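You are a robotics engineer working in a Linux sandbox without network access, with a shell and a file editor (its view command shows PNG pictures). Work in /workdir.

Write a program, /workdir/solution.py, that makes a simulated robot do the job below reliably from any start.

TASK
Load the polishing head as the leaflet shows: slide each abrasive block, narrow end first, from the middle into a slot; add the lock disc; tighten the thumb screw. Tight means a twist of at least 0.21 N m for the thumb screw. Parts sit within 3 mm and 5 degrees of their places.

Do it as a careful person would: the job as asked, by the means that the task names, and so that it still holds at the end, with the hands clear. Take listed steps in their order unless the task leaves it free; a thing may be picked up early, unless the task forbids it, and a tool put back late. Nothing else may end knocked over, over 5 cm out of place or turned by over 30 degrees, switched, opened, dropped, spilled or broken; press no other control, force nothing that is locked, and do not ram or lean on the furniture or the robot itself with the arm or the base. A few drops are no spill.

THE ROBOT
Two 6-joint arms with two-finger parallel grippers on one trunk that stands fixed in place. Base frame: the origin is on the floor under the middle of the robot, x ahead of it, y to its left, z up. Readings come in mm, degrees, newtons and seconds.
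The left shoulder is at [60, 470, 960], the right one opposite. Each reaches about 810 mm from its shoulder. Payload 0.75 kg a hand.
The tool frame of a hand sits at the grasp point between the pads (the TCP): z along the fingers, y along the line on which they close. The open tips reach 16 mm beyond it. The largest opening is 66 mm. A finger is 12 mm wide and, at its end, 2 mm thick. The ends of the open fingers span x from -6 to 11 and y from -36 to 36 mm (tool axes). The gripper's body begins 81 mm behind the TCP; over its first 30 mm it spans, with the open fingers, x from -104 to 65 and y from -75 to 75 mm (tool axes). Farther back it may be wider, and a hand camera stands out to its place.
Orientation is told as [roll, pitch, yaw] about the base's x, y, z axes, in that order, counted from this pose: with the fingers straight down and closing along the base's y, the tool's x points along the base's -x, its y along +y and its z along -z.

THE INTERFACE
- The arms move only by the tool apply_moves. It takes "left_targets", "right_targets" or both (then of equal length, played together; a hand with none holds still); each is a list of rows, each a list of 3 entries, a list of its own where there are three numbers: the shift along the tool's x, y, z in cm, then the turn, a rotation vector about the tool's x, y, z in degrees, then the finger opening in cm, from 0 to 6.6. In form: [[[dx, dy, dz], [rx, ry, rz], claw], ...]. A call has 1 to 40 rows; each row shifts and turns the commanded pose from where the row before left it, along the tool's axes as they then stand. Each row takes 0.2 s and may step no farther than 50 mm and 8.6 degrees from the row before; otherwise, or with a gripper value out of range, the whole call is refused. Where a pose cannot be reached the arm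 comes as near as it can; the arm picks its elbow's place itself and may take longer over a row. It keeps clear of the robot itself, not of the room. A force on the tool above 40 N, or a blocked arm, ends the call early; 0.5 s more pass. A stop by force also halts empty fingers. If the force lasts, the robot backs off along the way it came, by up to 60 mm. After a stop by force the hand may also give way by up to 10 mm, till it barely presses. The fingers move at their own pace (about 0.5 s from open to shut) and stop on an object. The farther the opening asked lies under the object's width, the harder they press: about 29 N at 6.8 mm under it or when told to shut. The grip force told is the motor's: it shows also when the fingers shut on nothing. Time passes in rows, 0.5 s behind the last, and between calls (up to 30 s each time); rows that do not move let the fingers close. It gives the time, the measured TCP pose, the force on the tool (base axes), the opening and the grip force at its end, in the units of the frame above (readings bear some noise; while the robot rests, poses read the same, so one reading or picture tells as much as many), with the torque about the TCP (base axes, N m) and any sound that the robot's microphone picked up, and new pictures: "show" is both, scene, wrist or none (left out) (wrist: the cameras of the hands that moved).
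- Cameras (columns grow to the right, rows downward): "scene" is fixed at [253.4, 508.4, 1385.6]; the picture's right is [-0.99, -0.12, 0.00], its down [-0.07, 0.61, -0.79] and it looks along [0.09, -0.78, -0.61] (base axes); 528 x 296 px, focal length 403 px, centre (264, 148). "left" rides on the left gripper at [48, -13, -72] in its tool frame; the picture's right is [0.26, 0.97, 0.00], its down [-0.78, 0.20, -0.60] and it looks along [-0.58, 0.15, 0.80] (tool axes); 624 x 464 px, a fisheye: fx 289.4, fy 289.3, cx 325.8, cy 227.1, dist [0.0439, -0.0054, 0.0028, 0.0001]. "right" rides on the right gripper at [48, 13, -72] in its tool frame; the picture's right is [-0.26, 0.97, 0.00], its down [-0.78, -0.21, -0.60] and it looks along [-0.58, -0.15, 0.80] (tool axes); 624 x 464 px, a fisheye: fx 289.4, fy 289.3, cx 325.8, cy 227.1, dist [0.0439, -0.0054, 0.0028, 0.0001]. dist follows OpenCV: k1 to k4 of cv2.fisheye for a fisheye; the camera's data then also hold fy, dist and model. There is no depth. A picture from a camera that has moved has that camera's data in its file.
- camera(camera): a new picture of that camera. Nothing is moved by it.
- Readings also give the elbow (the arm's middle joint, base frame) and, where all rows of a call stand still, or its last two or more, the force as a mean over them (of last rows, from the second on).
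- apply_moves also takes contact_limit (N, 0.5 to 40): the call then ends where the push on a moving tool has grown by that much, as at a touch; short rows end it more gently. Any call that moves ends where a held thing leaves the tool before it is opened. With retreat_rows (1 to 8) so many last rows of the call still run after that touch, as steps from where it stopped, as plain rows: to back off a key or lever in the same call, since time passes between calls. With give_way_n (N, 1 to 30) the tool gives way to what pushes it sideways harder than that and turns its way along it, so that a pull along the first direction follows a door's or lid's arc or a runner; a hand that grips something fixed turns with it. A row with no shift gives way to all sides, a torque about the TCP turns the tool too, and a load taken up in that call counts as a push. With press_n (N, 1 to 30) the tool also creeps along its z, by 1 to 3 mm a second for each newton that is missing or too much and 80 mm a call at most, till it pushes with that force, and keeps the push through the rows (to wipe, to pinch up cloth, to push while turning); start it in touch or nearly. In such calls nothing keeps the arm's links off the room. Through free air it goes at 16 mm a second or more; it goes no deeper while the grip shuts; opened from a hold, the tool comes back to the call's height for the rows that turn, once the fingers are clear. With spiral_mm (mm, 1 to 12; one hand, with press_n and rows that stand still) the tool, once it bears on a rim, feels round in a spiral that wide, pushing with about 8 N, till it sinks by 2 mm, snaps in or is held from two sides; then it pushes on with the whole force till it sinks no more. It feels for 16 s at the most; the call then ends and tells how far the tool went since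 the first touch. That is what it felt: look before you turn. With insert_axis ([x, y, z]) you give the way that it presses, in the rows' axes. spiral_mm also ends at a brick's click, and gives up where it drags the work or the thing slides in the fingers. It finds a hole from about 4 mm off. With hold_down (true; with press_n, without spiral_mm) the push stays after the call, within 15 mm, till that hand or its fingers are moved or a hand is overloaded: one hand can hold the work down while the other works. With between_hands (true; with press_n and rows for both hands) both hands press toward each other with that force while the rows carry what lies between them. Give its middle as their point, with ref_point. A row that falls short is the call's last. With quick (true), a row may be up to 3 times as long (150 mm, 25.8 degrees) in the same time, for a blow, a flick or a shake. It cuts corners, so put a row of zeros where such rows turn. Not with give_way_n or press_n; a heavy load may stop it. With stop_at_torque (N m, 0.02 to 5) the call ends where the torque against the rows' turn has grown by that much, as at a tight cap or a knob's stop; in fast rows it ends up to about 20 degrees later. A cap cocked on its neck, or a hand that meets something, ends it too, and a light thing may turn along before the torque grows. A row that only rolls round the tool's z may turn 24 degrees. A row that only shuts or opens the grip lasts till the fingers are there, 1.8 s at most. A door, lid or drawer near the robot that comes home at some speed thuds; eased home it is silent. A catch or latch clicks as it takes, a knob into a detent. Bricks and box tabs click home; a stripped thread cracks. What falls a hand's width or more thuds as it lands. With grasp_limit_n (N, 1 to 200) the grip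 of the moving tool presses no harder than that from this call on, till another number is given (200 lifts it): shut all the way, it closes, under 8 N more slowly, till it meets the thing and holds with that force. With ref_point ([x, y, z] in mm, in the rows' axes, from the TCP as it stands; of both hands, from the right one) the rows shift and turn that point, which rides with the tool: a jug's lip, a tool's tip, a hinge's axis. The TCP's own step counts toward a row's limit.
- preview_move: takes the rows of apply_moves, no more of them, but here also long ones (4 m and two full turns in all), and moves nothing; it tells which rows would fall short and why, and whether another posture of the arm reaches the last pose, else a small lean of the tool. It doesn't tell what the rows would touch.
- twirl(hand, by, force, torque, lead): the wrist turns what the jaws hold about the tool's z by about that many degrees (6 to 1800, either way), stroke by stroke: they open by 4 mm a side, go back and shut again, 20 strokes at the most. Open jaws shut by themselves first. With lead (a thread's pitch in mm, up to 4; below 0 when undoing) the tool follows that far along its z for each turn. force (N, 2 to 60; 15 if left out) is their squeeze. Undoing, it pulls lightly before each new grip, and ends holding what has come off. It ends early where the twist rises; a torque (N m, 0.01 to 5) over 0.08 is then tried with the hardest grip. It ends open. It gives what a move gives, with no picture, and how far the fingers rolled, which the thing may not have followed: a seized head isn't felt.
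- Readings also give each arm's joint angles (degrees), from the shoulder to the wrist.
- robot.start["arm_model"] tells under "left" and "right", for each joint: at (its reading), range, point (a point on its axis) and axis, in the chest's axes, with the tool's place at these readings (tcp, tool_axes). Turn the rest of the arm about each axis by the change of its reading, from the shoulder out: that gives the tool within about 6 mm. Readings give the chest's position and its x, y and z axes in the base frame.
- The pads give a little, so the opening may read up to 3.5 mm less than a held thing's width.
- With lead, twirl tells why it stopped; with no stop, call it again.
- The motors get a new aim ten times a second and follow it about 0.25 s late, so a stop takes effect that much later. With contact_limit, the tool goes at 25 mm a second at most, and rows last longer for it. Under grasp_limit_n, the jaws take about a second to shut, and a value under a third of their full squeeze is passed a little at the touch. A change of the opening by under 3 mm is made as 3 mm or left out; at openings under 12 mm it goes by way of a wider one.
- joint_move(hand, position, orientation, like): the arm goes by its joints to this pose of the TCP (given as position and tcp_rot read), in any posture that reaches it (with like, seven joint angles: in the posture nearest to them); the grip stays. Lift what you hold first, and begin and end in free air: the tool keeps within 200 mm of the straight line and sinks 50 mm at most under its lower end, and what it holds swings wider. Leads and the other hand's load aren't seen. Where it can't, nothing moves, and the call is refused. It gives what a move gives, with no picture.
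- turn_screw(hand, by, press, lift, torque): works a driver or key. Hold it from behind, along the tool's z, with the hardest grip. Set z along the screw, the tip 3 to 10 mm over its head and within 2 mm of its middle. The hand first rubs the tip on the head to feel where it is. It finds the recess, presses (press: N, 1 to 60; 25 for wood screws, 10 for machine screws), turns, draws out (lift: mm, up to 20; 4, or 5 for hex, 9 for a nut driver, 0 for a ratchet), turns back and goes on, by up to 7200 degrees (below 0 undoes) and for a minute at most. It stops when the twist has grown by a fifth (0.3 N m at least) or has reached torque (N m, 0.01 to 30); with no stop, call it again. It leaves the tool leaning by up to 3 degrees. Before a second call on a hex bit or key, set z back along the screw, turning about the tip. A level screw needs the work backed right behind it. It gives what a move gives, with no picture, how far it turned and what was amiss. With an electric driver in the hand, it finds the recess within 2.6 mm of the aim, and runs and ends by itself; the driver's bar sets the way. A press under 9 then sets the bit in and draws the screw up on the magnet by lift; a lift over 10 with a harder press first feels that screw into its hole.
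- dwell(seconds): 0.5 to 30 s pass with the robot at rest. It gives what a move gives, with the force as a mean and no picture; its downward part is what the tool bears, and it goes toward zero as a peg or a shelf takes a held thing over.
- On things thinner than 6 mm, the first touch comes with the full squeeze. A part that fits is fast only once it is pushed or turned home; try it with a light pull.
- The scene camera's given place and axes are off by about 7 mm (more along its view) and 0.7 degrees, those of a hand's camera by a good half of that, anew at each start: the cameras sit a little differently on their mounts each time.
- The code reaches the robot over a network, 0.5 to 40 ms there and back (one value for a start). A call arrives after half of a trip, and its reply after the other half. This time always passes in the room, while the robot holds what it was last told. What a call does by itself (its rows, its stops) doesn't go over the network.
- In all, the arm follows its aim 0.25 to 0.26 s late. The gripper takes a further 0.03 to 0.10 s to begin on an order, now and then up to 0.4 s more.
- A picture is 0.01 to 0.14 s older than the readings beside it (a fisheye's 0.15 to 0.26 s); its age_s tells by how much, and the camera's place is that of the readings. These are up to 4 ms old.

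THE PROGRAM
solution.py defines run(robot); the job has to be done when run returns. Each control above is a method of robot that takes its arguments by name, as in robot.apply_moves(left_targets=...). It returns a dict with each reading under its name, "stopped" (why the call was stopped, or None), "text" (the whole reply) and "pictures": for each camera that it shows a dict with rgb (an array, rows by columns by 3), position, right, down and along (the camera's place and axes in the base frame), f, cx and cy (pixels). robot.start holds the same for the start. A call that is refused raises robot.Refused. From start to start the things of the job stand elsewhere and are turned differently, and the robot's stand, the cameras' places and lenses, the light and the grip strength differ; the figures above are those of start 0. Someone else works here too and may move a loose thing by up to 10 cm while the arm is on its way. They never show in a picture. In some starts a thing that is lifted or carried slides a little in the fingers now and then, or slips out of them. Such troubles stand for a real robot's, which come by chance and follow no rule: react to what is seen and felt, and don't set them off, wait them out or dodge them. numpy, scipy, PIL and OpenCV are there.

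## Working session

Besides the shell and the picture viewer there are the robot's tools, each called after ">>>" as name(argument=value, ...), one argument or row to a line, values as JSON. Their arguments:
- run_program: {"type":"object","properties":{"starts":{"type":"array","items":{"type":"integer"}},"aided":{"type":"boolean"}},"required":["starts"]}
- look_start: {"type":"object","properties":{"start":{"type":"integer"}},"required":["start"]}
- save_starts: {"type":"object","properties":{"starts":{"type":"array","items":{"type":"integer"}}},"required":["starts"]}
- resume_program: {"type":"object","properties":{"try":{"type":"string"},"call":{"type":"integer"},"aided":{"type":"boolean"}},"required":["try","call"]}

Start 0 reads:
time_s: 0.0
left_position: [350.2, 40.8, 974.3]
left_tcp_rot: [1.2, 0.8, -0.2]
left_force: [-1.1, 0.4, -0.5]
left_wrist_torque: [-0.03, -0.03, 0.0]
left_gripper_width: 66.0
left_gripper_force: 0.1
left_joint angles: [55.9, 35.6, 0.0, 53.5, 0.0, 92.3, 55.6]
left_elbow: [185.0, 285.0, 1169.0]
right_position: [367.4, -434.3, 1007.1]
right_tcp_rot: [-0.2, 1.0, 0.1]
right_force: [-0.4, 0.2, 0.4]
right_wrist_torque: [-0.04, 0.05, 0.05]
right_gripper_width: 66.0
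right_gripper_force: 0.0
right_joint angles: [6.7, -7.7, 0.0, 109.0, -0.1, 79.8, 6.5]
right_elbow: [78.9, -468.1, 1265.0]
chest position: [0.1, 0.1, 960.0]
chest axes: [[1.0, -0.0002, 0.0], [0.0002, 1.0, 0.0], [0.0, 0.0, 1.0]]
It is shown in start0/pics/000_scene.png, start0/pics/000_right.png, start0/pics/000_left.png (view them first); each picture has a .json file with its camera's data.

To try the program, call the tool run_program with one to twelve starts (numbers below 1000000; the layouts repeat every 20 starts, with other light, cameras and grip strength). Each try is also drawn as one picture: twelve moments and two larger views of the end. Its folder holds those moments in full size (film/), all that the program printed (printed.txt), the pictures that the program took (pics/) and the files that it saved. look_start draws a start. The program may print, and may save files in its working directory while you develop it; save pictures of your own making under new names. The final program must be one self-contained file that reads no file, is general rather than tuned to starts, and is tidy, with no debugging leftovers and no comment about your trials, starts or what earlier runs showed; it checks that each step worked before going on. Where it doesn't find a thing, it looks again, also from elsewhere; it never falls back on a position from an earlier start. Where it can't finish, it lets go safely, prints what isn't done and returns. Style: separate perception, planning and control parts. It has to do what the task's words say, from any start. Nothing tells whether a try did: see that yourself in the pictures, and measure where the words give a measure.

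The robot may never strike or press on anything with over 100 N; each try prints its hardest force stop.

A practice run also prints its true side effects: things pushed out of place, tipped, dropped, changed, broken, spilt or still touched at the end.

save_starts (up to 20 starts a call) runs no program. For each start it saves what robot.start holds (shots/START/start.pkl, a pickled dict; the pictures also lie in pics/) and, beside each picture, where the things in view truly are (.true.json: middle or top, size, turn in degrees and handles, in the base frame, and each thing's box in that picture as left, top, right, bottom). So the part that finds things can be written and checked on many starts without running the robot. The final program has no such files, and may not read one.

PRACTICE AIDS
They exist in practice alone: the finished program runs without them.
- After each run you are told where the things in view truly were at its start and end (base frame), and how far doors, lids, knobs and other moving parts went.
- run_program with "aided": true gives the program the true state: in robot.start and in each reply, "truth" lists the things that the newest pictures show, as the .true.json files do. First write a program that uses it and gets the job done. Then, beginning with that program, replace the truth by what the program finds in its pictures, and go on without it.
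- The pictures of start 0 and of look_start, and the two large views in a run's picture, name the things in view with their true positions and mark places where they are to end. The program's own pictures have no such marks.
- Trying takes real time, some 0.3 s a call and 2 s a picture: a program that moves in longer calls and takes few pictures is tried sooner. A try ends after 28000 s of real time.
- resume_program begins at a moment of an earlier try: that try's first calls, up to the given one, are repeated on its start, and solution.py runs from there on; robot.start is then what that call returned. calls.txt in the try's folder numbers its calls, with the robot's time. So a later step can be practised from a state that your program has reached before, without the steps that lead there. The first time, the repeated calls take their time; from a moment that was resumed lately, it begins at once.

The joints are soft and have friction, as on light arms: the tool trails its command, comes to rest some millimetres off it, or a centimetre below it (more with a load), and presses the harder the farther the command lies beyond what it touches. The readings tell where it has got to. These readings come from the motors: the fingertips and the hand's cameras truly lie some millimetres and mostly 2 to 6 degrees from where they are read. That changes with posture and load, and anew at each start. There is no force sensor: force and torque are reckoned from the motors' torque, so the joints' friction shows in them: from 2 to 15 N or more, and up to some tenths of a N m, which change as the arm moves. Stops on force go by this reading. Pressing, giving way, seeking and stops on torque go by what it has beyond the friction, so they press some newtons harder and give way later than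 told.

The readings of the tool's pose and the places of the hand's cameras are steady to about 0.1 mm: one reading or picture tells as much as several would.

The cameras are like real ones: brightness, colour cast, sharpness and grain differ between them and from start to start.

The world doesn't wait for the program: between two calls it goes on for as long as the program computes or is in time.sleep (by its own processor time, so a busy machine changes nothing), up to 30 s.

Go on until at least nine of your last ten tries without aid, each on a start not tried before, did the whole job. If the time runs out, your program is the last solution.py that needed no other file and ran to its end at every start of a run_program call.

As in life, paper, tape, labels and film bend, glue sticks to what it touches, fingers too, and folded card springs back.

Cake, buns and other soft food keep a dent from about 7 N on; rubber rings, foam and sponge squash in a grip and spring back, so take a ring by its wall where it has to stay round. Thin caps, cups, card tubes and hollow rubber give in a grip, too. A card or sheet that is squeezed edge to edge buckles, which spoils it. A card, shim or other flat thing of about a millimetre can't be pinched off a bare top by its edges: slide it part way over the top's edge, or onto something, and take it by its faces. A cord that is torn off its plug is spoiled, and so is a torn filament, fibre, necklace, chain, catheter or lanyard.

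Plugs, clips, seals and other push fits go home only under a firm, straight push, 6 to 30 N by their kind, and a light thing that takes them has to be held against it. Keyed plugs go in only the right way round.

```bash
cd /workdir && ls -laR . | head -50 && cat start0/pics/*.json && nproc && free -g && python3 -c "import sys, numpy, scipy, cv2; print(sys.version, numpy.__version__, scipy.__version__, cv2.__version__)"
```

```text
.:
total 16
drwxr-xr-x  4 agent agent 4096 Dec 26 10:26 .
drwxr-xr-x 22 root  root  4096 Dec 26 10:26 ..
drwxr-xr-x  2 agent agent 4096 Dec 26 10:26 pics
drwxr-xr-x  3 agent agent 4096 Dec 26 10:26 start0

./pics:
total 8
drwxr-xr-x 2 agent agent 4096 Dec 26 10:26 .
drwxr-xr-x 4 agent agent 4096 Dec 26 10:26 ..

./start0:
total 12
drwxr-xr-x 3 agent agent 4096 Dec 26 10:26 .
drwxr-xr-x 4 agent agent 4096 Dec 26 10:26 ..
drwxr-xr-x 2 agent agent 4096 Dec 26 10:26 pics

./start0/pics:
total 1180
drwxr-xr-x 2 agent agent   4096 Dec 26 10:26 .
drwxr-xr-x 3 agent agent   4096 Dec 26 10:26 ..
-rw-r--r-- 1 agent agent    269 Jan  1  1970 000_left.json
-rw-r--r-- 1 agent agent 461061 Jan  1  1970 000_left.png
-rw-r--r-- 1 agent agent    275 Jan  1  1970 000_right.json
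-rw-r--r-- 1 agent agent 450234 Jan  1  1970 000_right.png
-rw-r--r-- 1 agent agent    196 Jan  1  1970 000_scene.json
-rw-r--r-- 1 agent agent 270451 Jan  1  1970 000_scene.png
{"position": [303.2, 26.5, 1047.6], "right": [-0.251, 0.9677, 0.0228], "down": [0.785, 0.1897, 0.5897], "along": [0.5663, 0.1659, -0.8073], "f": 289.4, "cx": 325.8, "cy": 227.1, "fy": 289.3, "dist": [0.0439, -0.0054, 0.0028, 0.0001], "model": "fisheye", "age_s": 0.218}{"position": [320.5, -421.3, 1080.2], "right": [0.2552, 0.9669, -0.0086], "down": [0.7861, -0.2023, 0.5842], "along": [0.5631, -0.1558, -0.8116], "f": 289.4, "cx": 325.8, "cy": 227.1, "fy": 289.3, "dist": [0.0439, -0.0054, 0.0028, 0.0001], "model": "fisheye", "age_s": 0.195}{"position": [253.4, 508.4, 1385.6], "right": [-0.9932, -0.1163, 0.0], "down": [-0.0715, 0.6102, -0.789], "along": [0.0918, -0.7836, -0.6144], "f": 403.1, "cx": 264.0, "cy": 148.0, "age_s": 0.099}2
               total        used        free      shared  buff/cache   available
Mem:               3           0           3           0           0           3
Swap:              0           0           0
3.13.15 (main, Aug  5 2026, 12:25:43) [GCC 15.3.0] 2.3.5 1.16.1 4.12.0
```

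View /workdir/start0/pics/000_scene.png

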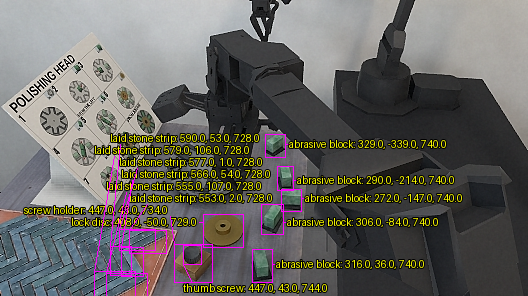

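View /workdir/start0/pics/000_right.png

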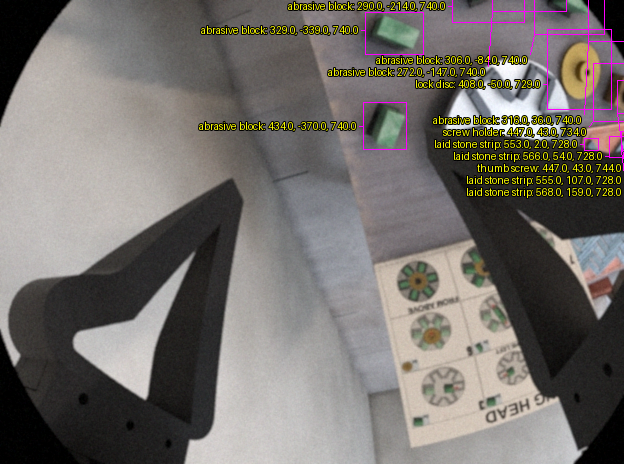

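View /workdir/start0/pics/000_left.png

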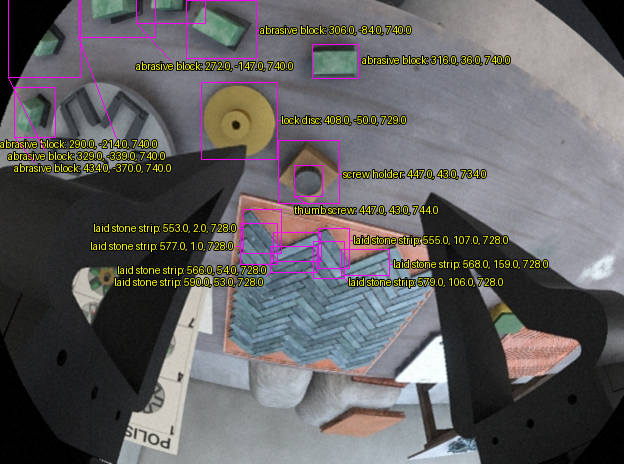

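>>> save_starts(
  starts=[0,1,2,3,4,5,6,7,8,9,10,11,12,13,14,15,16,17,18,19],
)

```text
shots/0: start.pkl, pics/000_scene.true.json, pics/000_right.true.json, pics/000_left.true.json
shots/1: start.pkl, pics/000_scene.true.json, pics/000_right.true.json, pics/000_left.true.json
shots/2: start.pkl, pics/000_scene.true.json, pics/000_right.true.json, pics/000_left.true.json
shots/3: start.pkl, pics/000_scene.true.json, pics/000_right.true.json, pics/000_left.true.json
shots/4: start.pkl, pics/000_scene.true.json, pics/000_right.true.json, pics/000_left.true.json
shots/5: start.pkl, pics/000_scene.true.json, pics/000_right.true.json, pics/000_left.true.json
shots/6: start.pkl, pics/000_scene.true.json, pics/000_right.true.json, pics/000_left.true.json
shots/7: start.pkl, pics/000_scene.true.json, pics/000_right.true.json, pics/000_left.true.json
shots/8: start.pkl, pics/000_scene.true.json, pics/000_right.true.json, pics/000_left.true.json
shots/9: start.pkl, pics/000_scene.true.json, pics/000_right.true.json, pics/000_left.true.json
shots/10: start.pkl, pics/000_scene.true.json, pics/000_right.true.json, pics/000_left.true.json
shots/11: start.pkl, pics/000_scene.true.json, pics/000_right.true.json, pics/000_left.true.json
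shots/12: start.pkl, pics/000_scene.true.json, pics/000_right.true.json, pics/000_left.true.json
shots/13: start.pkl, pics/000_scene.true.json, pics/000_right.true.json, pics/000_left.true.json
shots/14: start.pkl, pics/000_scene.true.json, pics/000_right.true.json, pics/000_left.true.json
shots/15: start.pkl, pics/000_scene.true.json, pics/000_right.true.json, pics/000_left.true.json
shots/16: start.pkl, pics/000_scene.true.json, pics/000_right.true.json, pics/000_left.true.json
shots/17: start.pkl, pics/000_scene.true.json, pics/000_right.true.json, pics/000_left.true.json
shots/18: start.pkl, pics/000_scene.true.json, pics/000_right.true.json, pics/000_left.true.json
shots/19: start.pkl, pics/000_scene.true.json, pics/000_right.true.json, pics/000_left.true.json
```

>>> look_start(
  start=1,
)

```text
time_s: 0.0
left_position: [337.0, 105.9, 994.9]
left_tcp_rot: [1.0, 0.8, -0.2]
left_force: [0.6, 0.9, 1.0]
left_wrist_torque: [0.03, 0.02, -0.01]
left_gripper_width: 66.1
left_gripper_force: 0.1
left_joint angles: [52.8, 21.0, 0.0, 73.6, 0.0, 86.7, 52.5]
left_elbow: [159.0, 340.0, 1219.1]
right_position: [374.1, -183.4, 984.7]
right_tcp_rot: [-0.8, 1.0, 0.3]
right_force: [0.4, -0.1, -0.3]
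right_wrist_torque: [0.0, -0.05, 0.03]
right_gripper_width: 66.1
right_gripper_force: 0.0
right_joint angles: [42.3, 14.7, 0.0, 85.0, 0.1, 81.6, 42.0]
right_elbow: [158.9, -380.0, 1235.0]
chest position: [-0.0, -0.2, 959.8]
chest axes: [[1.0, -0.0002, 0.0], [0.0002, 1.0, 0.0], [0.0, 0.0, 1.0]]
pictures: runs/002_start1/pics/000_scene.png, runs/002_start1/pics/000_right.png, runs/002_start1/pics/000_left.png
```

```bash
cd /workdir && ls shots/0 shots/0/pics && python3 -c "
import json
for c in ['scene','left','right']:
    d=json.load(open(f'shots/0/pics/000_{c}.true.json'))
    print(c, type(d))
    for t in (d if isinstance(d,list) else d.items()):
        if 'stone strip' in str(t): continue
        print('  ',t)
"
python3 -c "
import pickle
d=pickle.load(open('/workdir/shots/0/start.pkl','rb'))
for k,v in d.items():
    if k=='pictures':
        for c,p in v.items(): print(c,{a:(b if a!='rgb' else b.shape) for a,b in p.items()})
    else: print(k,':',v)
"
```

```text
shots/0:
pics
start.pkl

shots/0/pics:
000_left.json
000_left.png
000_left.true.json
000_right.json
000_right.png
000_right.true.json
000_scene.json
000_scene.png
000_scene.true.json
scene <class 'dict'>
   ('time_s', 0.0)
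left <class 'dict'>
   ('time_s', 0.0)
right <class 'dict'>
   ('time_s', 0.0)
stopped : None
text : time_s: 0.0
left_position: [350.2, 40.8, 974.3]
left_tcp_rot: [1.2, 0.8, -0.2]
left_force: [-1.1, 0.4, -0.5]
left_wrist_torque: [-0.03, -0.03, 0.0]
left_gripper_width: 66.0
left_gripper_force: 0.1
left_joint angles: [55.9, 35.6, 0.0, 53.5, 0.0, 92.3, 55.6]
left_elbow: [185.0, 285.0, 1169.0]
right_position: [367.4, -434.3, 1007.1]
right_tcp_rot: [-0.2, 1.0, 0.1]
right_force: [-0.4, 0.2, 0.4]
right_wrist_torque: [-0.04, 0.05, 0.05]
right_gripper_width: 66.0
right_gripper_force: 0.0
right_joint angles: [6.7, -7.7, 0.0, 109.0, -0.1, 79.8, 6.5]
right_elbow: [78.9, -468.1, 1265.0]
chest position: [0.1, 0.1, 960.0]
chest axes: [[1.0, -0.0002, 0.0], [0.0002, 1.0, 0.0], [0.0, 0.0, 1.0]]
time_s : 0.0
left_position : [350.2, 40.8, 974.3]
left_tcp_rot : [1.2, 0.8, -0.2]
left_force : [-1.1, 0.4, -0.5]
left_wrist_torque : [-0.03, -0.03, 0.0]
left_gripper_width : 66.0
left_gripper_force : 0.1
left_joint angles : [55.9, 35.6, 0.0, 53.5, 0.0, 92.3, 55.6]
left_elbow : [185.0, 285.0, 1169.0]
right_position : [367.4, -434.3, 1007.1]
right_tcp_rot : [-0.2, 1.0, 0.1]
right_force : [-0.4, 0.2, 0.4]
right_wrist_torque : [-0.04, 0.05, 0.05]
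right_gripper_width : 66.0
right_gripper_force : 0.0
right_joint angles : [6.7, -7.7, 0.0, 109.0, -0.1, 79.8, 6.5]
right_elbow : [78.9, -468.1, 1265.0]
chest position : [0.1, 0.1, 960.0]
chest axes : [[1.0, -0.0002, 0.0], [0.0002, 1.0, 0.0], [0.0, 0.0, 1.0]]
scene {'position': array([ 253.4,  508.4, 1385.6]), 'right': array([-0.9932, -0.1163,  0.    ]), 'down': array([-0.0715,  0.6102, -0.789 ]), 'along': array([ 0.0918, -0.7836, -0.6144]), 'f': 403.1, 'cx': 264.0, 'cy': 148.0, 'age_s': 0.099, 'rgb': (296, 528, 3)}
right {'position': array([ 320.5, -421.3, 1080.2]), 'right': array([ 0.2552,  0.9669, -0.0086]), 'down': array([ 0.7861, -0.2023,  0.5842]), 'along': array([ 0.5631, -0.1558, -0.8116]), 'f': 289.4, 'cx': 325.8, 'cy': 227.1, 'fy': 289.3, 'dist': array([ 0.0439, -0.0054,  0.0028,  0.0001]), 'model': 'fisheye', 'age_s': 0.195, 'rgb': (464, 624, 3)}
left {'position': array([ 303.2,   26.5, 1047.6]), 'right': array([-0.251 ,  0.9677,  0.0228]), 'down': array([0.785 , 0.1897, 0.5897]), 'along': array([ 0.5663,  0.1659, -0.8073]), 'f': 289.4, 'cx': 325.8, 'cy': 227.1, 'fy': 289.3, 'dist': array([ 0.0439, -0.0054,  0.0028,  0.0001]), 'model': 'fisheye', 'age_s': 0.218, 'rgb': (464, 624, 3)}
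arm_model : {'left': {'at': [55.91, 35.57, 0.0, 53.55, 0.05, 92.34, 55.63], 'range': [[-175.0, 175.0], [-104.0, 70.0], [0.0, 0.0], [2.0, 178.0], [-175.0, 175.0], [-105.0, 126.0], [-175.0, 175.0]], 'point': [[60.0, 470.0, -48.1], [60.0, 470.0, 0.0], [60.0, 470.0, 0.0], [184.9, 285.4, 209.4], [297.0, 119.7, 212.5], [353.1, 36.9, 214.0], [351.5, 39.1, 109.3]], 'axis': [[0.0, 0.0, -1.0], [0.8282, 0.5604, 0.0], [0.0, 0.0, 0.0], [0.8282, 0.5604, 0.0], [-0.5604, 0.8281, -0.0154], [0.8282, 0.5604, -0.0008], [0.015, -0.0207, 0.9997]], 'slides': [False, False, False, False, False, False, False], 'tcp': [350.1, 41.1, 14.3], 'tool_axes': [[-0.9999, 0.004, 0.0143], [0.0043, 0.9998, 0.0206], [-0.0142, 0.0207, -0.9997]]}, 'right': {'at': [6.67, -7.66, 0.0, 108.96, -0.09, 79.75, 6.54], 'range': [[-175.0, 175.0], [-104.0, 70.0], [0.0, 0.0], [2.0, 178.0], [-175.0, 175.0], [-105.0, 126.0], [-175.0, 175.0]], 'point': [[60.0, -470.0, -48.0], [60.0, -470.0, 0.0], [60.0, -470.0, 0.0], [78.9, -467.8, 305.3], [273.7, -445.0, 266.1], [371.1, -433.6, 246.5], [369.2, -434.0, 141.8]], 'axis': [[0.0, 0.0, 1.0], [-0.1162, 0.9932, 0.0], [0.0, 0.0, 0.0], [-0.1162, 0.9932, 0.0], [0.974, 0.1139, -0.1958], [-0.1165, 0.9932, -0.0015], [-0.0179, -0.0036, -0.9998]], 'slides': [False, False, False, False, False, False, False], 'tcp': [367.6, -434.3, 46.8], 'tool_axes': [[-0.9999, -0.0018, 0.0171], [-0.0018, 1.0, -0.0036], [-0.0171, -0.0036, -0.9998]]}}
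```

View /workdir/runs/002_start1/pics/000_scene.png

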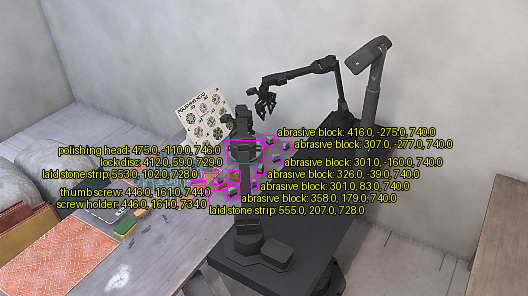

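```bash
cd /workdir && python3 -c "
import json
d=json.load(open('shots/1/pics/000_right.true.json'))
print(d.keys())
for k,v in d.items():
    if isinstance(v,list):
        for t in v: print(t)
    else: print(k,v)
"
python3 - <<'E'
import json,pickle
for s in range(20):
    st=pickle.load(open(f'/workdir/shots/{s}/start.pkl','rb'))
    p=st['pictures']
    print(s,'L',st['left_position'],'R',st['right_position'],'scene',p['scene']['position'],p['scene']['f'],p['scene']['rgb'].shape, p['left']['f'],p['left']['rgb'].shape,p['right']['f'],p['right']['rgb'].shape, st['arm_model']['left']['point'][1], st['chest position'])
E
```

```text
dict_keys(['time_s', 'things'])
time_s 0.0
{'name': 'abrasive block', 'centre': [358.0, 179.0, 740.0], 'size': [44.0, 36.0, 40.0], 'yaw': -112.0, 'tilt': 0, 'foot_top_z': [720.0, 760.0], 'box': [567, 5, 635, 69]}
{'name': 'abrasive block', 'centre': [301.0, 83.0, 740.0], 'size': [44.0, 36.0, 40.0], 'yaw': -121.0, 'tilt': 0, 'foot_top_z': [720.0, 760.0], 'box': [500, -46, 583, 27]}
{'name': 'abrasive block', 'centre': [326.0, -39.0, 740.0], 'size': [44.0, 36.0, 40.0], 'yaw': -73.0, 'tilt': 0, 'foot_top_z': [720.0, 760.0], 'box': [416, -13, 485, 44]}
{'name': 'abrasive block', 'centre': [301.0, -160.0, 740.0], 'size': [44.0, 36.0, 40.0], 'yaw': -123.0, 'tilt': 0, 'foot_top_z': [720.0, 760.0], 'box': [304, -3, 357, 38]}
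{'name': 'abrasive block', 'centre': [307.0, -277.0, 740.0], 'size': [44.0, 36.0, 40.0], 'yaw': 84.0, 'tilt': 0, 'foot_top_z': [720.0, 760.0], 'box': [194, 37, 254, 79]}
{'name': 'abrasive block', 'centre': [416.0, -275.0, 740.0], 'size': [44.0, 36.0, 40.0], 'yaw': -18.0, 'tilt': 0, 'foot_top_z': [720.0, 760.0], 'box': [247, 121, 280, 168]}
{'name': 'lock disc', 'centre': [412.0, 59.0, 729.0], 'size': [85.0, 85.0, 19.0], 'yaw': -84.0, 'tilt': 0, 'foot_top_z': [720.0, 739.0], 'box': [486, 34, 563, 120]}
{'name': 'thumb screw', 'centre': [446.0, 161.0, 744.0], 'size': [32.0, 32.0, 42.0], 'yaw': -116.0, 'tilt': 0, 'foot_top_z': [723.0, 765.0], 'box': [583, 86, 615, 122]}
{'name': 'polishing head', 'centre': [475.0, -110.0, 746.0], 'size': [200.0, 200.0, 53.0], 'yaw': -90.0, 'tilt': 0, 'foot_top_z': [720.0, 773.0], 'box': [327, 67, 499, 234]}
{'name': 'screw holder', 'centre': [446.0, 161.0, 734.0], 'size': [50.0, 50.0, 28.0], 'yaw': -113.0, 'tilt': 0, 'foot_top_z': [720.0, 748.0], 'box': [556, 68, 619, 130]}
{'name': 'laid stone strip', 'centre': [553.0, 102.0, 728.0], 'size': [72.0, 14.0, 8.0], 'yaw': 44.0, 'tilt': 0, 'foot_top_z': [724.0, 732.0], 'box': [531, 155, 551, 170]}
{'name': 'laid stone strip', 'centre': [566.0, 154.0, 728.0], 'size': [72.0, 14.0, 8.0], 'yaw': -46.0, 'tilt': 0, 'foot_top_z': [724.0, 732.0], 'box': [566, 151, 591, 178]}
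{'name': 'laid stone strip', 'centre': [577.0, 101.0, 728.0], 'size': [72.0, 14.0, 8.0], 'yaw': 44.0, 'tilt': 0, 'foot_top_z': [724.0, 732.0]}
{'name': 'laid stone strip', 'centre': [555.0, 207.0, 728.0], 'size': [72.0, 14.0, 8.0], 'yaw': 44.0, 'tilt': 0, 'foot_top_z': [724.0, 732.0], 'box': [584, 145, 607, 175]}
{'name': 'laid stone strip', 'centre': [590.0, 153.0, 728.0], 'size': [72.0, 14.0, 8.0], 'yaw': -46.0, 'tilt': 0, 'foot_top_z': [724.0, 732.0], 'box': [577, 168, 587, 178]}
{'name': 'laid stone strip', 'centre': [601.0, 101.0, 728.0], 'size': [72.0, 14.0, 8.0], 'yaw': 44.0, 'tilt': 0, 'foot_top_z': [724.0, 732.0]}
0 L [350.2, 40.8, 974.3] R [367.4, -434.3, 1007.1] scene [ 253.4  508.4 1385.6] 403.1 (296, 528, 3) 289.4 (464, 624, 3) 289.4 (464, 624, 3) [60.0, 470.0, 0.0] [0.1, 0.1, 960.0]
1 L [337.0, 105.9, 994.9] R [374.1, -183.4, 984.7] scene [-568.4 1332.4 2191.7] 406.6 (296, 528, 3) 289.4 (464, 624, 3) 289.4 (464, 624, 3) [60.0, 470.0, 0.0] [-0.0, -0.2, 959.8]
2 L [282.1, 62.5, 1068.0] R [301.3, -184.8, 1076.6] scene [ -74.9 -259.  2005.2] 406.6 (296, 528, 3) 289.4 (464, 624, 3) 289.4 (464, 624, 3) [60.0, 470.0, 0.0] [0.1, -0.1, 959.9]
3 L [350.0, 39.4, 977.1] R [395.2, -411.8, 1015.9] scene [-194.2  422.  1790.5] 406.6 (296, 528, 3) 289.4 (464, 624, 3) 289.4 (464, 624, 3) [60.0, 470.0, 0.0] [0.1, -0.0, 960.1]
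4 L [345.8, 70.5, 989.2] R [419.4, -247.1, 1008.6] scene [ -11.4   25.3 1679.5] 279.0 (296, 528, 3) 289.4 (464, 624, 3) 289.4 (464, 624, 3) [60.0, 470.0, 0.0] [0.0, -0.0, 960.0]
5 L [330.8, 125.1, 1028.5] R [305.4, -178.1, 1065.1] scene [ 209.2  593.  1453.3] 386.4 (296, 528, 3) 289.4 (464, 624, 3) 289.4 (464, 624, 3) [60.0, 470.0, 0.0] [0.0, -0.1, 959.9]
6 L [350.8, 39.3, 1005.4] R [409.3, -406.2, 1059.0] scene [  67.5 -281.7 1686.9] 315.6 (296, 528, 3) 289.4 (464, 624, 3) 289.4 (464, 624, 3) [60.0, 470.0, 0.0] [0.1, 0.0, 960.1]
7 L [347.7, 59.4, 975.8] R [357.8, -296.5, 1006.7] scene [ 263.7   70.8 1744.3] 298.6 (296, 528, 3) 289.4 (464, 624, 3) 289.4 (464, 624, 3) [60.0, 470.0, 0.0] [0.1, 0.0, 960.2]
8 L [338.5, 100.9, 993.9] R [363.0, -205.6, 1039.8] scene [  36.9 -143.2 1683.1] 312.2 (296, 528, 3) 289.4 (464, 624, 3) 289.4 (464, 624, 3) [60.0, 470.0, 0.0] [0.0, -0.2, 959.9]
9 L [350.5, 39.1, 1009.0] R [378.0, -337.8, 977.1] scene [-985.9 1127.3 1967.2] 406.6 (296, 528, 3) 289.4 (464, 624, 3) 289.4 (464, 624, 3) [60.0, 470.0, 0.0] [-0.1, -0.1, 959.9]
10 L [343.2, 83.2, 1012.5] R [322.5, -143.5, 999.0] scene [ 308.8  644.6 1396.3] 392.6 (296, 528, 3) 289.4 (464, 624, 3) 289.4 (464, 624, 3) [60.0, 470.0, 0.0] [0.1, 0.2, 960.1]
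11 L [342.5, 88.1, 1021.0] R [380.1, -256.8, 996.8] scene [  62.7  -37.3 1754. ] 291.9 (296, 528, 3) 289.4 (464, 624, 3) 289.4 (464, 624, 3) [60.0, 470.0, 0.0] [0.0, 0.0, 960.0]
12 L [279.7, 73.2, 1056.0] R [354.6, -220.5, 1072.0] scene [ 151.5  546.6 1484.3] 406.6 (296, 528, 3) 289.4 (464, 624, 3) 289.4 (464, 624, 3) [60.0, 470.0, 0.0] [0.1, -0.1, 960.0]
13 L [340.1, 94.8, 985.1] R [387.4, -337.8, 994.3] scene [-134.2  495.8 1805.8] 406.6 (296, 528, 3) 289.4 (464, 624, 3) 289.4 (464, 624, 3) [60.0, 470.0, 0.0] [0.1, -0.2, 960.2]
14 L [334.5, 113.8, 982.1] R [362.1, -207.7, 978.2] scene [   2.7   33.4 2026.2] 401.6 (296, 528, 3) 289.4 (464, 624, 3) 289.4 (464, 624, 3) [60.0, 470.0, 0.0] [-0.1, -0.1, 960.0]
15 L [337.9, 102.1, 1043.3] R [425.0, -316.8, 1003.2] scene [ 179.4  585.8 1356.9] 390.4 (296, 528, 3) 289.4 (464, 624, 3) 289.4 (464, 624, 3) [60.0, 470.0, 0.0] [0.1, -0.0, 959.9]
16 L [335.3, 110.5, 995.4] R [355.1, -280.1, 1058.3] scene [ 291.7  639.3 1315.4] 400.6 (296, 528, 3) 289.4 (464, 624, 3) 289.4 (464, 624, 3) [60.0, 470.0, 0.0] [0.1, 0.1, 960.0]
17 L [346.5, 68.9, 1034.6] R [313.2, -163.9, 1064.7] scene [-471.8 1291.6 2340.1] 406.6 (296, 528, 3) 289.4 (464, 624, 3) 289.4 (464, 624, 3) [60.0, 470.0, 0.0] [0.1, -0.1, 960.2]
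18 L [345.1, 70.8, 985.7] R [342.2, -292.9, 1016.4] scene [  71.5 -498.2 1593.2] 406.6 (296, 528, 3) 289.4 (464, 624, 3) 289.4 (464, 624, 3) [60.0, 470.0, 0.0] [-0.1, 0.1, 960.1]
19 L [283.6, 55.3, 1055.9] R [415.5, -311.4, 1002.2] scene [ 175.   614.7 1313.8] 391.2 (296, 528, 3) 289.4 (464, 624, 3) 289.4 (464, 624, 3) [60.0, 470.0, 0.0] [0.1, -0.1, 960.2]
```

```bash
cd /workdir && python3 - <<'E'
import json,pickle
import numpy as np
for s in range(20):
    th={}
    for c in ['scene','left','right']:
        d=json.load(open(f'shots/{s}/pics/000_{c}.true.json'))
        for t in d['things']:
            if 'stone strip' in t['name']: continue
            th[(t['name'],tuple(t['centre']))]=t
    print('start',s)
    out=[]
    for k in sorted(th):
        t=th[k]
        out.append(f"{t['name'][:9]} {[int(v) for v in t['centre']]} y{int(t['yaw'])}" + ('' if t['name'] in('abrasive block','lock disc','thumb screw','screw holder') and t['size'] in ([44,36,40],[85,85,19],[32,32,42],[50,50,28]) else f" sz{t['size']}"))
    print('   '+'; '.join(out))
E
python3 - <<'E'
from PIL import Image
ims=[Image.open(f'/workdir/shots/{s}/pics/000_scene.png') for s in range(20)]
W,H=ims[0].size
m=Image.new('RGB',(W*4,H*5))
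for i,im in enumerate(ims): m.paste(im,((i%4)*W,(i//4)*H))
m.save('/workdir/pics/scenes.png')
E
```

```text
start 0
   abrasive  [272, -147, 740] y5; abrasive  [290, -214, 740] y103; abrasive  [306, -84, 740] y-110; abrasive  [316, 36, 740] y-73; abrasive  [329, -339, 740] y56; abrasive  [434, -370, 740] y149; lock disc [408, -50, 729] y-90; screw hol [447, 43, 734] y-114; thumb scr [447, 43, 744] y-117
start 1
   abrasive  [301, -160, 740] y-123; abrasive  [301, 83, 740] y-121; abrasive  [307, -277, 740] y84; abrasive  [326, -39, 740] y-73; abrasive  [358, 179, 740] y-112; abrasive  [416, -275, 740] y-18; lock disc [412, 59, 729] y-84; polishing [475, -110, 746] y-90 sz[200.0, 200.0, 53.0]; screw hol [446, 161, 734] y-113; thumb scr [446, 161, 744] y-116
start 2
   abrasive  [329, -292, 740] y-74; abrasive  [361, 49, 740] y-108; abrasive  [362, 127, 740] y-89; abrasive  [369, -110, 740] y-97; abrasive  [377, -226, 740] y-9; abrasive  [488, -338, 740] y-143; lock disc [455, 5, 729] y-92; polishing [525, -160, 746] y-90 sz[200.0, 200.0, 53.0]; screw hol [448, 103, 734] y-87; thumb scr [448, 103, 744] y-90
start 3
   abrasive  [277, -69, 740] y-96; abrasive  [299, 6, 740] y-107; abrasive  [333, -115, 740] y-85; abrasive  [336, -228, 740] y-175; abrasive  [387, -359, 740] y-19; abrasive  [488, -365, 740] y-21; lock disc [413, -40, 729] y-88; polishing [475, -210, 746] y-90 sz[200.0, 200.0, 53.0]; screw hol [388, 85, 734] y-65; thumb scr [388, 85, 744] y-68
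start 4
   abrasive  [242, 66, 740] y47; abrasive  [243, -272, 740] y138; abrasive  [246, -190, 740] y14; abrasive  [246, 141, 740] y-67; abrasive  [262, -98, 740] y-96; abrasive  [370, -299, 740] y-17; lock disc [358, 50, 729] y-90; polishing [425, -110, 746] y-90 sz[200.0, 200.0, 53.0]; screw hol [345, 158, 734] y-83; thumb scr [345, 158, 744] y-86
start 5
   abrasive  [330, -74, 740] y-82; abrasive  [346, -269, 740] y156; abrasive  [360, 100, 740] y29; abrasive  [364, -192, 740] y-54; abrasive  [373, -9, 740] y3; abrasive  [393, 186, 740] y-69; lock disc [462, 55, 729] y-83; polishing [525, -110, 746] y-90 sz[200.0, 200.0, 53.0]; screw hol [472, 181, 734] y-75; thumb scr [472, 181, 744] y-78
start 6
   abrasive  [236, -20, 740] y-108; abrasive  [255, 56, 740] y-105; abrasive  [259, -206, 740] y164; abrasive  [268, -309, 740] y59; abrasive  [274, -99, 740] y-97; abrasive  [426, -325, 740] y155; lock disc [358, 0, 729] y-90; polishing [425, -160, 746] y-90 sz[200.0, 200.0, 53.0]; screw hol [344, 113, 734] y-68; thumb scr [344, 113, 744] y-71
start 7
   abrasive  [349, -310, 740] y-145; abrasive  [356, -108, 740] y-68; abrasive  [360, -174, 740] y-88; abrasive  [371, -17, 740] y47; abrasive  [457, 163, 740] y-97; abrasive  [530, -326, 740] y51; lock disc [480, 4, 729] y-87; polishing [525, -160, 746] y-90 sz[200.0, 200.0, 53.0]; screw hol [447, 93, 734] y-90; thumb scr [447, 93, 744] y-93
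start 8
   abrasive  [288, 64, 740] y50; abrasive  [296, -140, 740] y14; abrasive  [299, -23, 740] y96; abrasive  [317, -274, 740] y-173; abrasive  [317, 148, 740] y-74; abrasive  [389, -294, 740] y36; lock disc [404, 53, 729] y-91; polishing [475, -110, 746] y-90 sz[200.0, 200.0, 53.0]; screw hol [449, 155, 734] y-89; thumb scr [449, 155, 744] y-92
start 9
   abrasive  [285, -85, 740] y-99; abrasive  [288, 96, 740] y-74; abrasive  [295, -277, 740] y9; abrasive  [305, 14, 740] y-33; abrasive  [332, -183, 740] y-13; abrasive  [341, -336, 740] y-7; lock disc [415, 5, 729] y-82; polishing [475, -160, 746] y-90 sz[200.0, 200.0, 53.0]; screw hol [400, 124, 734] y-102; thumb scr [400, 124, 744] y-105
start 10
   abrasive  [389, -70, 740] y-89; abrasive  [405, 25, 740] y-96; abrasive  [422, -136, 740] y-98; abrasive  [438, 180, 740] y-106; abrasive  [509, -260, 740] y159; abrasive  [647, -276, 740] y130; lock disc [515, 56, 729] y-166; polishing [575, -110, 746] y-90 sz[200.0, 200.0, 53.0]; screw hol [547, 195, 734] y-105; thumb scr [547, 195, 744] y-108
start 11
   abrasive  [258, -310, 740] y-26; abrasive  [269, -40, 740] y18; abrasive  [276, -168, 740] y92; abrasive  [295, 55, 740] y-94; abrasive  [348, -366, 740] y42; abrasive  [371, -39, 740] y-69; lock disc [331, 157, 729] y-109; polishing [425, -210, 746] y-90 sz[200.0, 200.0, 53.0]; screw hol [409, 60, 734] y-87; thumb scr [409, 60, 744] y-90
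start 12
   abrasive  [299, -211, 740] y22; abrasive  [300, -49, 740] y-102; abrasive  [302, -112, 740] y-94; abrasive  [313, 35, 740] y135; abrasive  [351, 149, 740] y-83; abrasive  [442, -263, 740] y-109; lock disc [429, 57, 729] y-3; polishing [475, -110, 746] y-90 sz[200.0, 200.0, 53.0]; screw hol [457, 179, 734] y-92; thumb scr [457, 179, 744] y-95
start 13
   abrasive  [329, -195, 740] y-165; abrasive  [333, 20, 740] y22; abrasive  [359, -124, 740] y-89; abrasive  [367, 95, 740] y-70; abrasive  [370, -291, 740] y29; abrasive  [480, -323, 740] y14; lock disc [458, 0, 729] y-90; polishing [525, -160, 746] y-90 sz[200.0, 200.0, 53.0]; screw hol [473, 139, 734] y-80; thumb scr [473, 139, 744] y-83
start 14
   abrasive  [346, -284, 740] y-113; abrasive  [351, 76, 740] y126; abrasive  [354, -28, 740] y-123; abrasive  [361, 152, 740] y-76; abrasive  [384, -114, 740] y-99; abrasive  [460, -256, 740] y-102; lock disc [458, 50, 729] y-90; polishing [525, -110, 746] y-90 sz[200.0, 200.0, 53.0]; screw hol [443, 156, 734] y-65; thumb scr [443, 156, 744] y-68
start 15
   abrasive  [343, -148, 740] y9; abrasive  [352, -236, 740] y116; abrasive  [357, -12, 740] y-14; abrasive  [357, 106, 740] y-48; abrasive  [360, -81, 740] y-14; abrasive  [569, -305, 740] y2; leaflet [797, -192, 853] y-91 sz[360.0, 193.0, 265.0]; lock disc [467, 1, 729] y-93; polishing [525, -160, 746] y-90 sz[200.0, 200.0, 53.0]; screw hol [457, 118, 734] y-91; thumb scr [457, 118, 744] y-94
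start 16
   abrasive  [340, -259, 740] y2; abrasive  [350, 46, 740] y39; abrasive  [350, 116, 740] y-67; abrasive  [381, -52, 740] y-79; abrasive  [384, -143, 740] y-63; abrasive  [429, -318, 740] y140; lock disc [482, 4, 729] y-93; polishing [525, -160, 746] y-90 sz[200.0, 200.0, 53.0]; screw hol [490, 96, 734] y-76; thumb scr [490, 96, 744] y-79
start 17
   abrasive  [239, -142, 740] y-61; abrasive  [242, 129, 740] y-71; abrasive  [245, 61, 740] y9; abrasive  [256, -221, 740] y-38; abrasive  [261, -34, 740] y-60; abrasive  [349, -249, 740] y6; lock disc [358, 50, 729] y-90; polishing [425, -110, 746] y-90 sz[200.0, 200.0, 53.0]; screw hol [338, 159, 734] y-101; thumb scr [338, 159, 744] y-104
start 18
   abrasive  [338, -327, 740] y-111; abrasive  [357, -98, 740] y-88; abrasive  [359, -187, 740] y-58; abrasive  [362, 114, 740] y-54; abrasive  [379, -20, 740] y-142; abrasive  [426, -327, 740] y25; lock disc [478, 4, 729] y-81; polishing [525, -160, 746] y-90 sz[200.0, 200.0, 53.0]; screw hol [479, 115, 734] y-82; thumb scr [479, 115, 744] y-85
start 19
   abrasive  [320, -260, 740] y-81; abrasive  [337, -161, 740] y-56; abrasive  [347, -49, 740] y43; abrasive  [362, 127, 740] y-77; abrasive  [379, -330, 740] y-62; abrasive  [588, -309, 740] y97; leaflet [809, -195, 853] y-90 sz[360.0, 193.0, 265.0]; lock disc [458, 0, 729] y-90; polishing [525, -160, 746] y-90 sz[200.0, 200.0, 53.0]; screw hol [450, 112, 734] y-76; thumb scr [450, 112, 744] y-79
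```

View /workdir/pics/scenes.png

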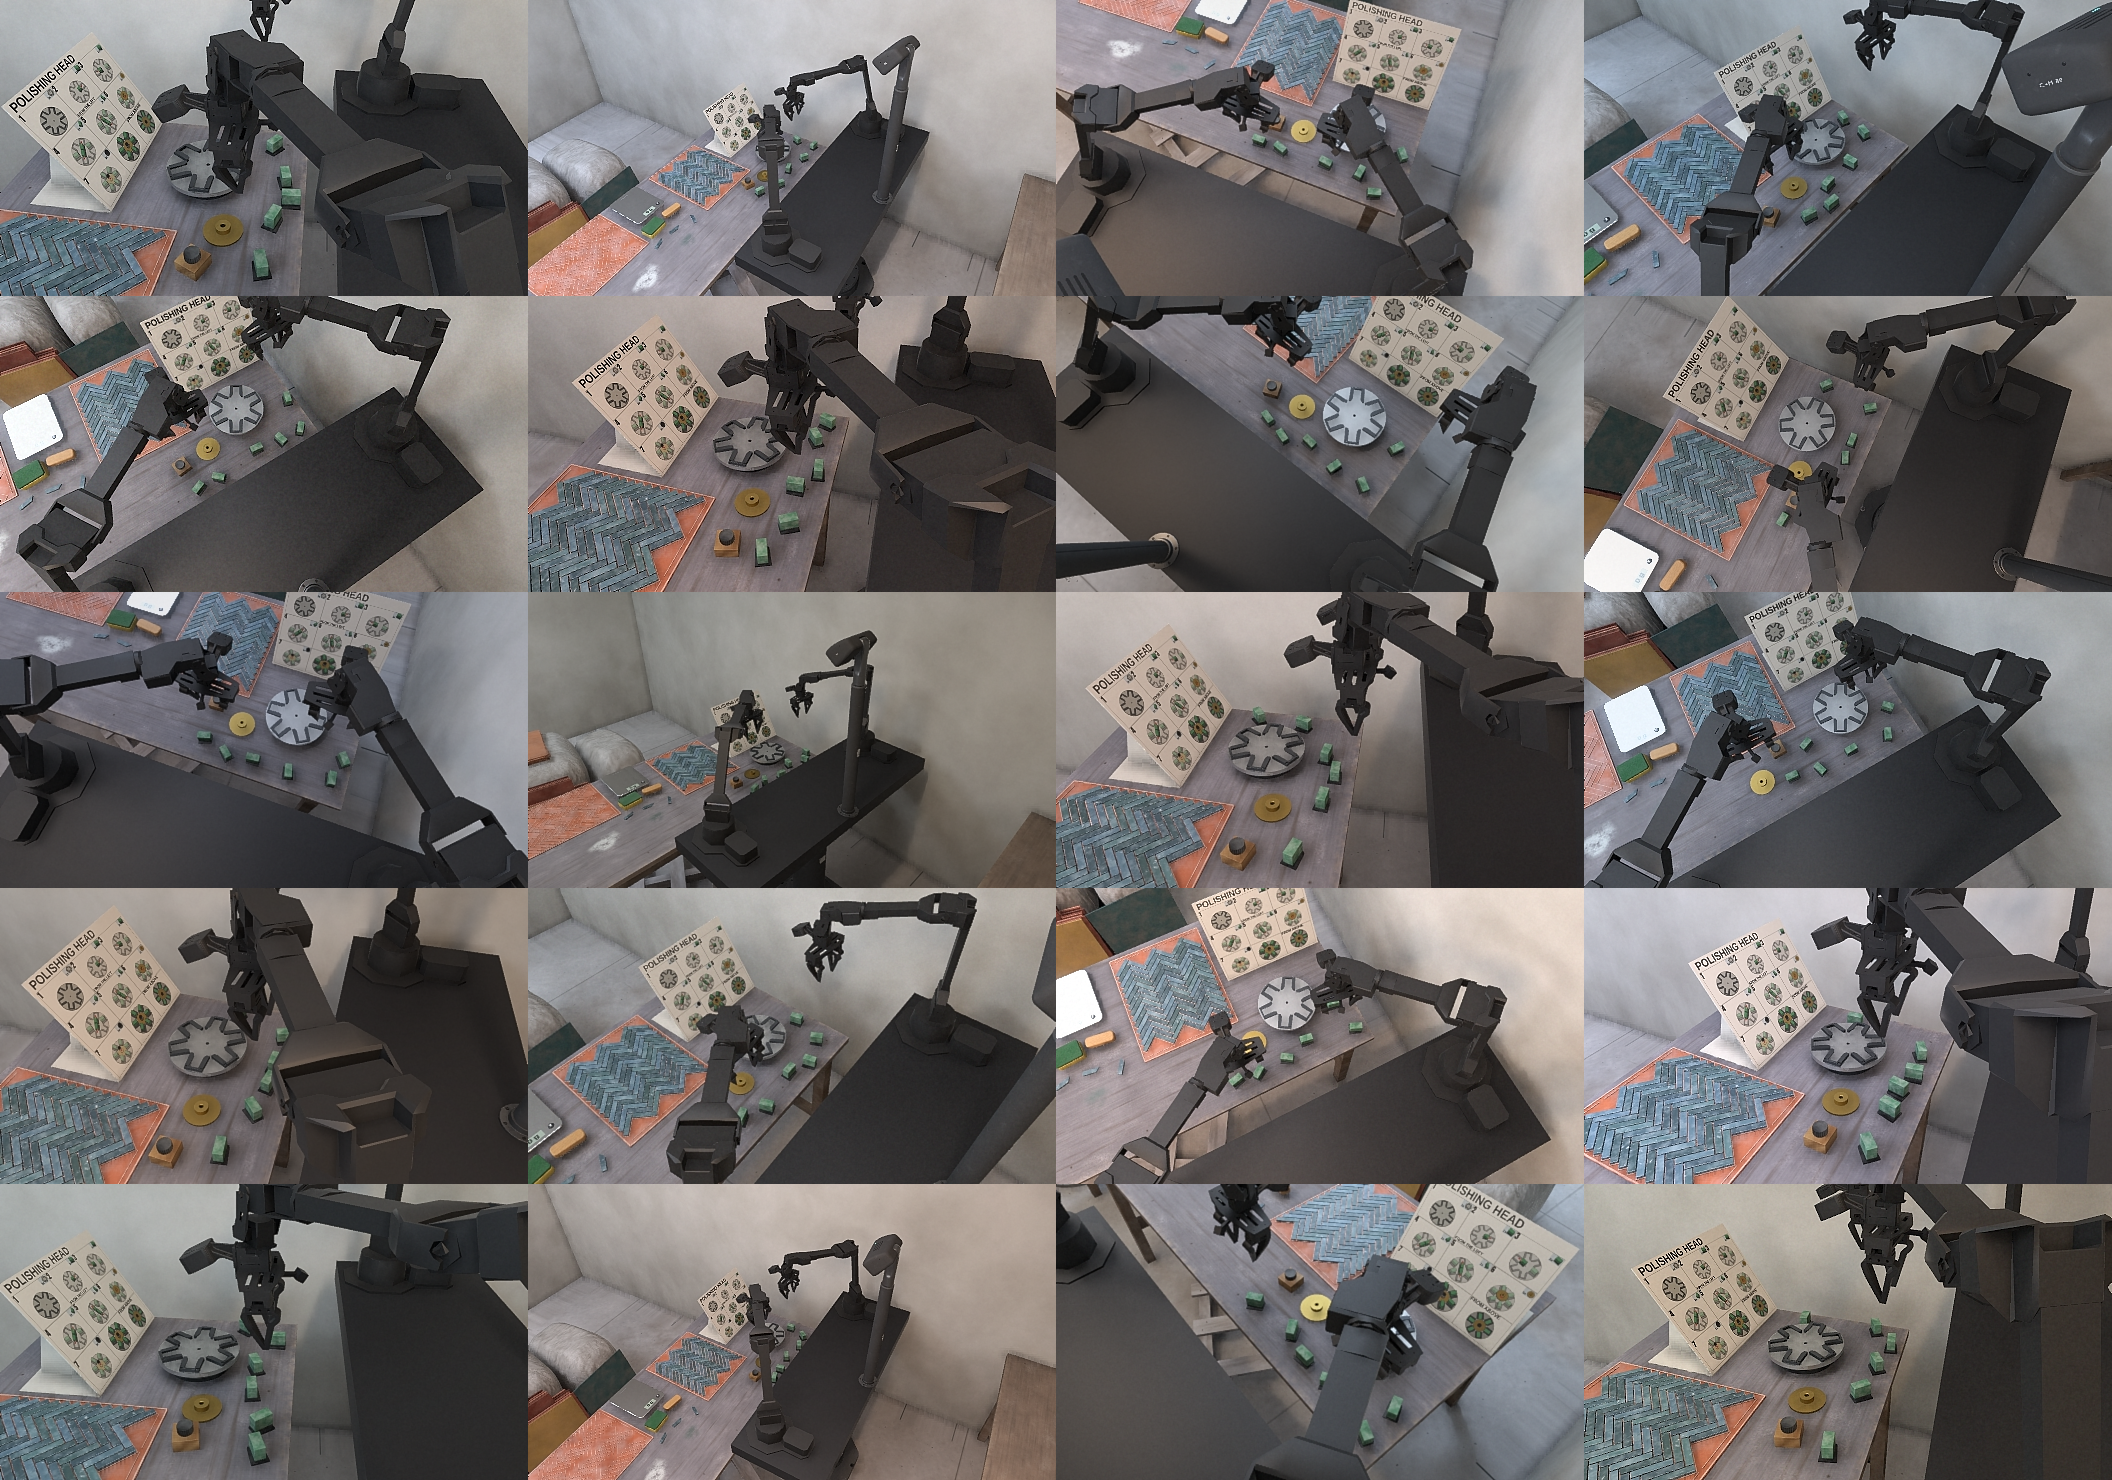

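```bash
mkdir -p /workdir/dev && cd /workdir && cat > solution.py <<'E'
import numpy as np, pickle
from scipy.spatial.transform import Rotation as Rot
R0=np.diag([-1.,1,-1])
def rpy2R(r): return Rot.from_euler('xyz',r,degrees=True).as_matrix()@R0
def R2rpy(R): return Rot.from_matrix(R@R0).as_euler('xyz',degrees=True)
class Arm:
    def __init__(s,robot,hand):
        s.r=robot;s.h=hand;s.last=robot.start
        s.p=np.array(robot.start[hand+'_position']);s.R=rpy2R(robot.start[hand+'_tcp_rot']);s.g=6.6
    def go(s,p,R,g=None,step=40,**kw):
        p=np.array(p,float)
        if g is not None: s.g=g
        rv=Rot.from_matrix(s.R.T@R).as_rotvec()
        n=int(max(1,np.ceil(np.linalg.norm(p-s.p)/step),np.ceil(np.degrees(np.linalg.norm(rv))/8)))
        rows=[];Rc=s.R.copy()
        for i in range(n):
            rows.append([list(Rc.T@(p-s.p)/n/10),list(np.degrees(rv)/n),s.g]);Rc=Rc@Rot.from_rotvec(rv/n).as_matrix()
        rows+= [[[0,0,0],[0,0,0],s.g]]*2
        o=s.r.apply_moves(**{s.h+'_targets':rows},**kw)
        s.p=p;s.R=R;s.last=o
        print('go',p.round(1),R2rpy(R).round(1),'->',o[s.h+'_position'],o[s.h+'_tcp_rot'],o[s.h+'_force'],o[s.h+'_joint angles'],o['stopped'],o['time_s'])
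        return o
def run(robot):
    print(robot.start.keys())
    tr=robot.start.get('truth'); print(tr)
    L=Arm(robot,'left');R=Arm(robot,'right')
    L.go([300,380,1000],rpy2R([0,0,0]))
    log=[]
    def shot(p,r,**k):
        o=R.go(p,rpy2R(r),show='wrist',**k); log.append(o); return o
    o=shot([400,-110,950],[0,0,0]); print(o['text']); print(o.get('truth'))
    shot([560,-130,900],[0,-20,0])
    shot([620,-130,880],[0,-15,0])
    shot([475,-110,900],[0,25,0])
    shot([475,-110,830],[0,20,0])
    shot([475,-110,790],[0,0,0])
    shot([440,-110,790],[0,-20,0])
    shot([326,-39,800],[0,0,0])
    shot([326,-39,790],[0,0,60])
    shot([412,59,790],[0,0,0])
    shot([446,161,800],[0,0,0])
    robot.camera(camera='scene')
    pickle.dump(log,open('log.pkl','wb'))
E
```

```text
(no output)
```

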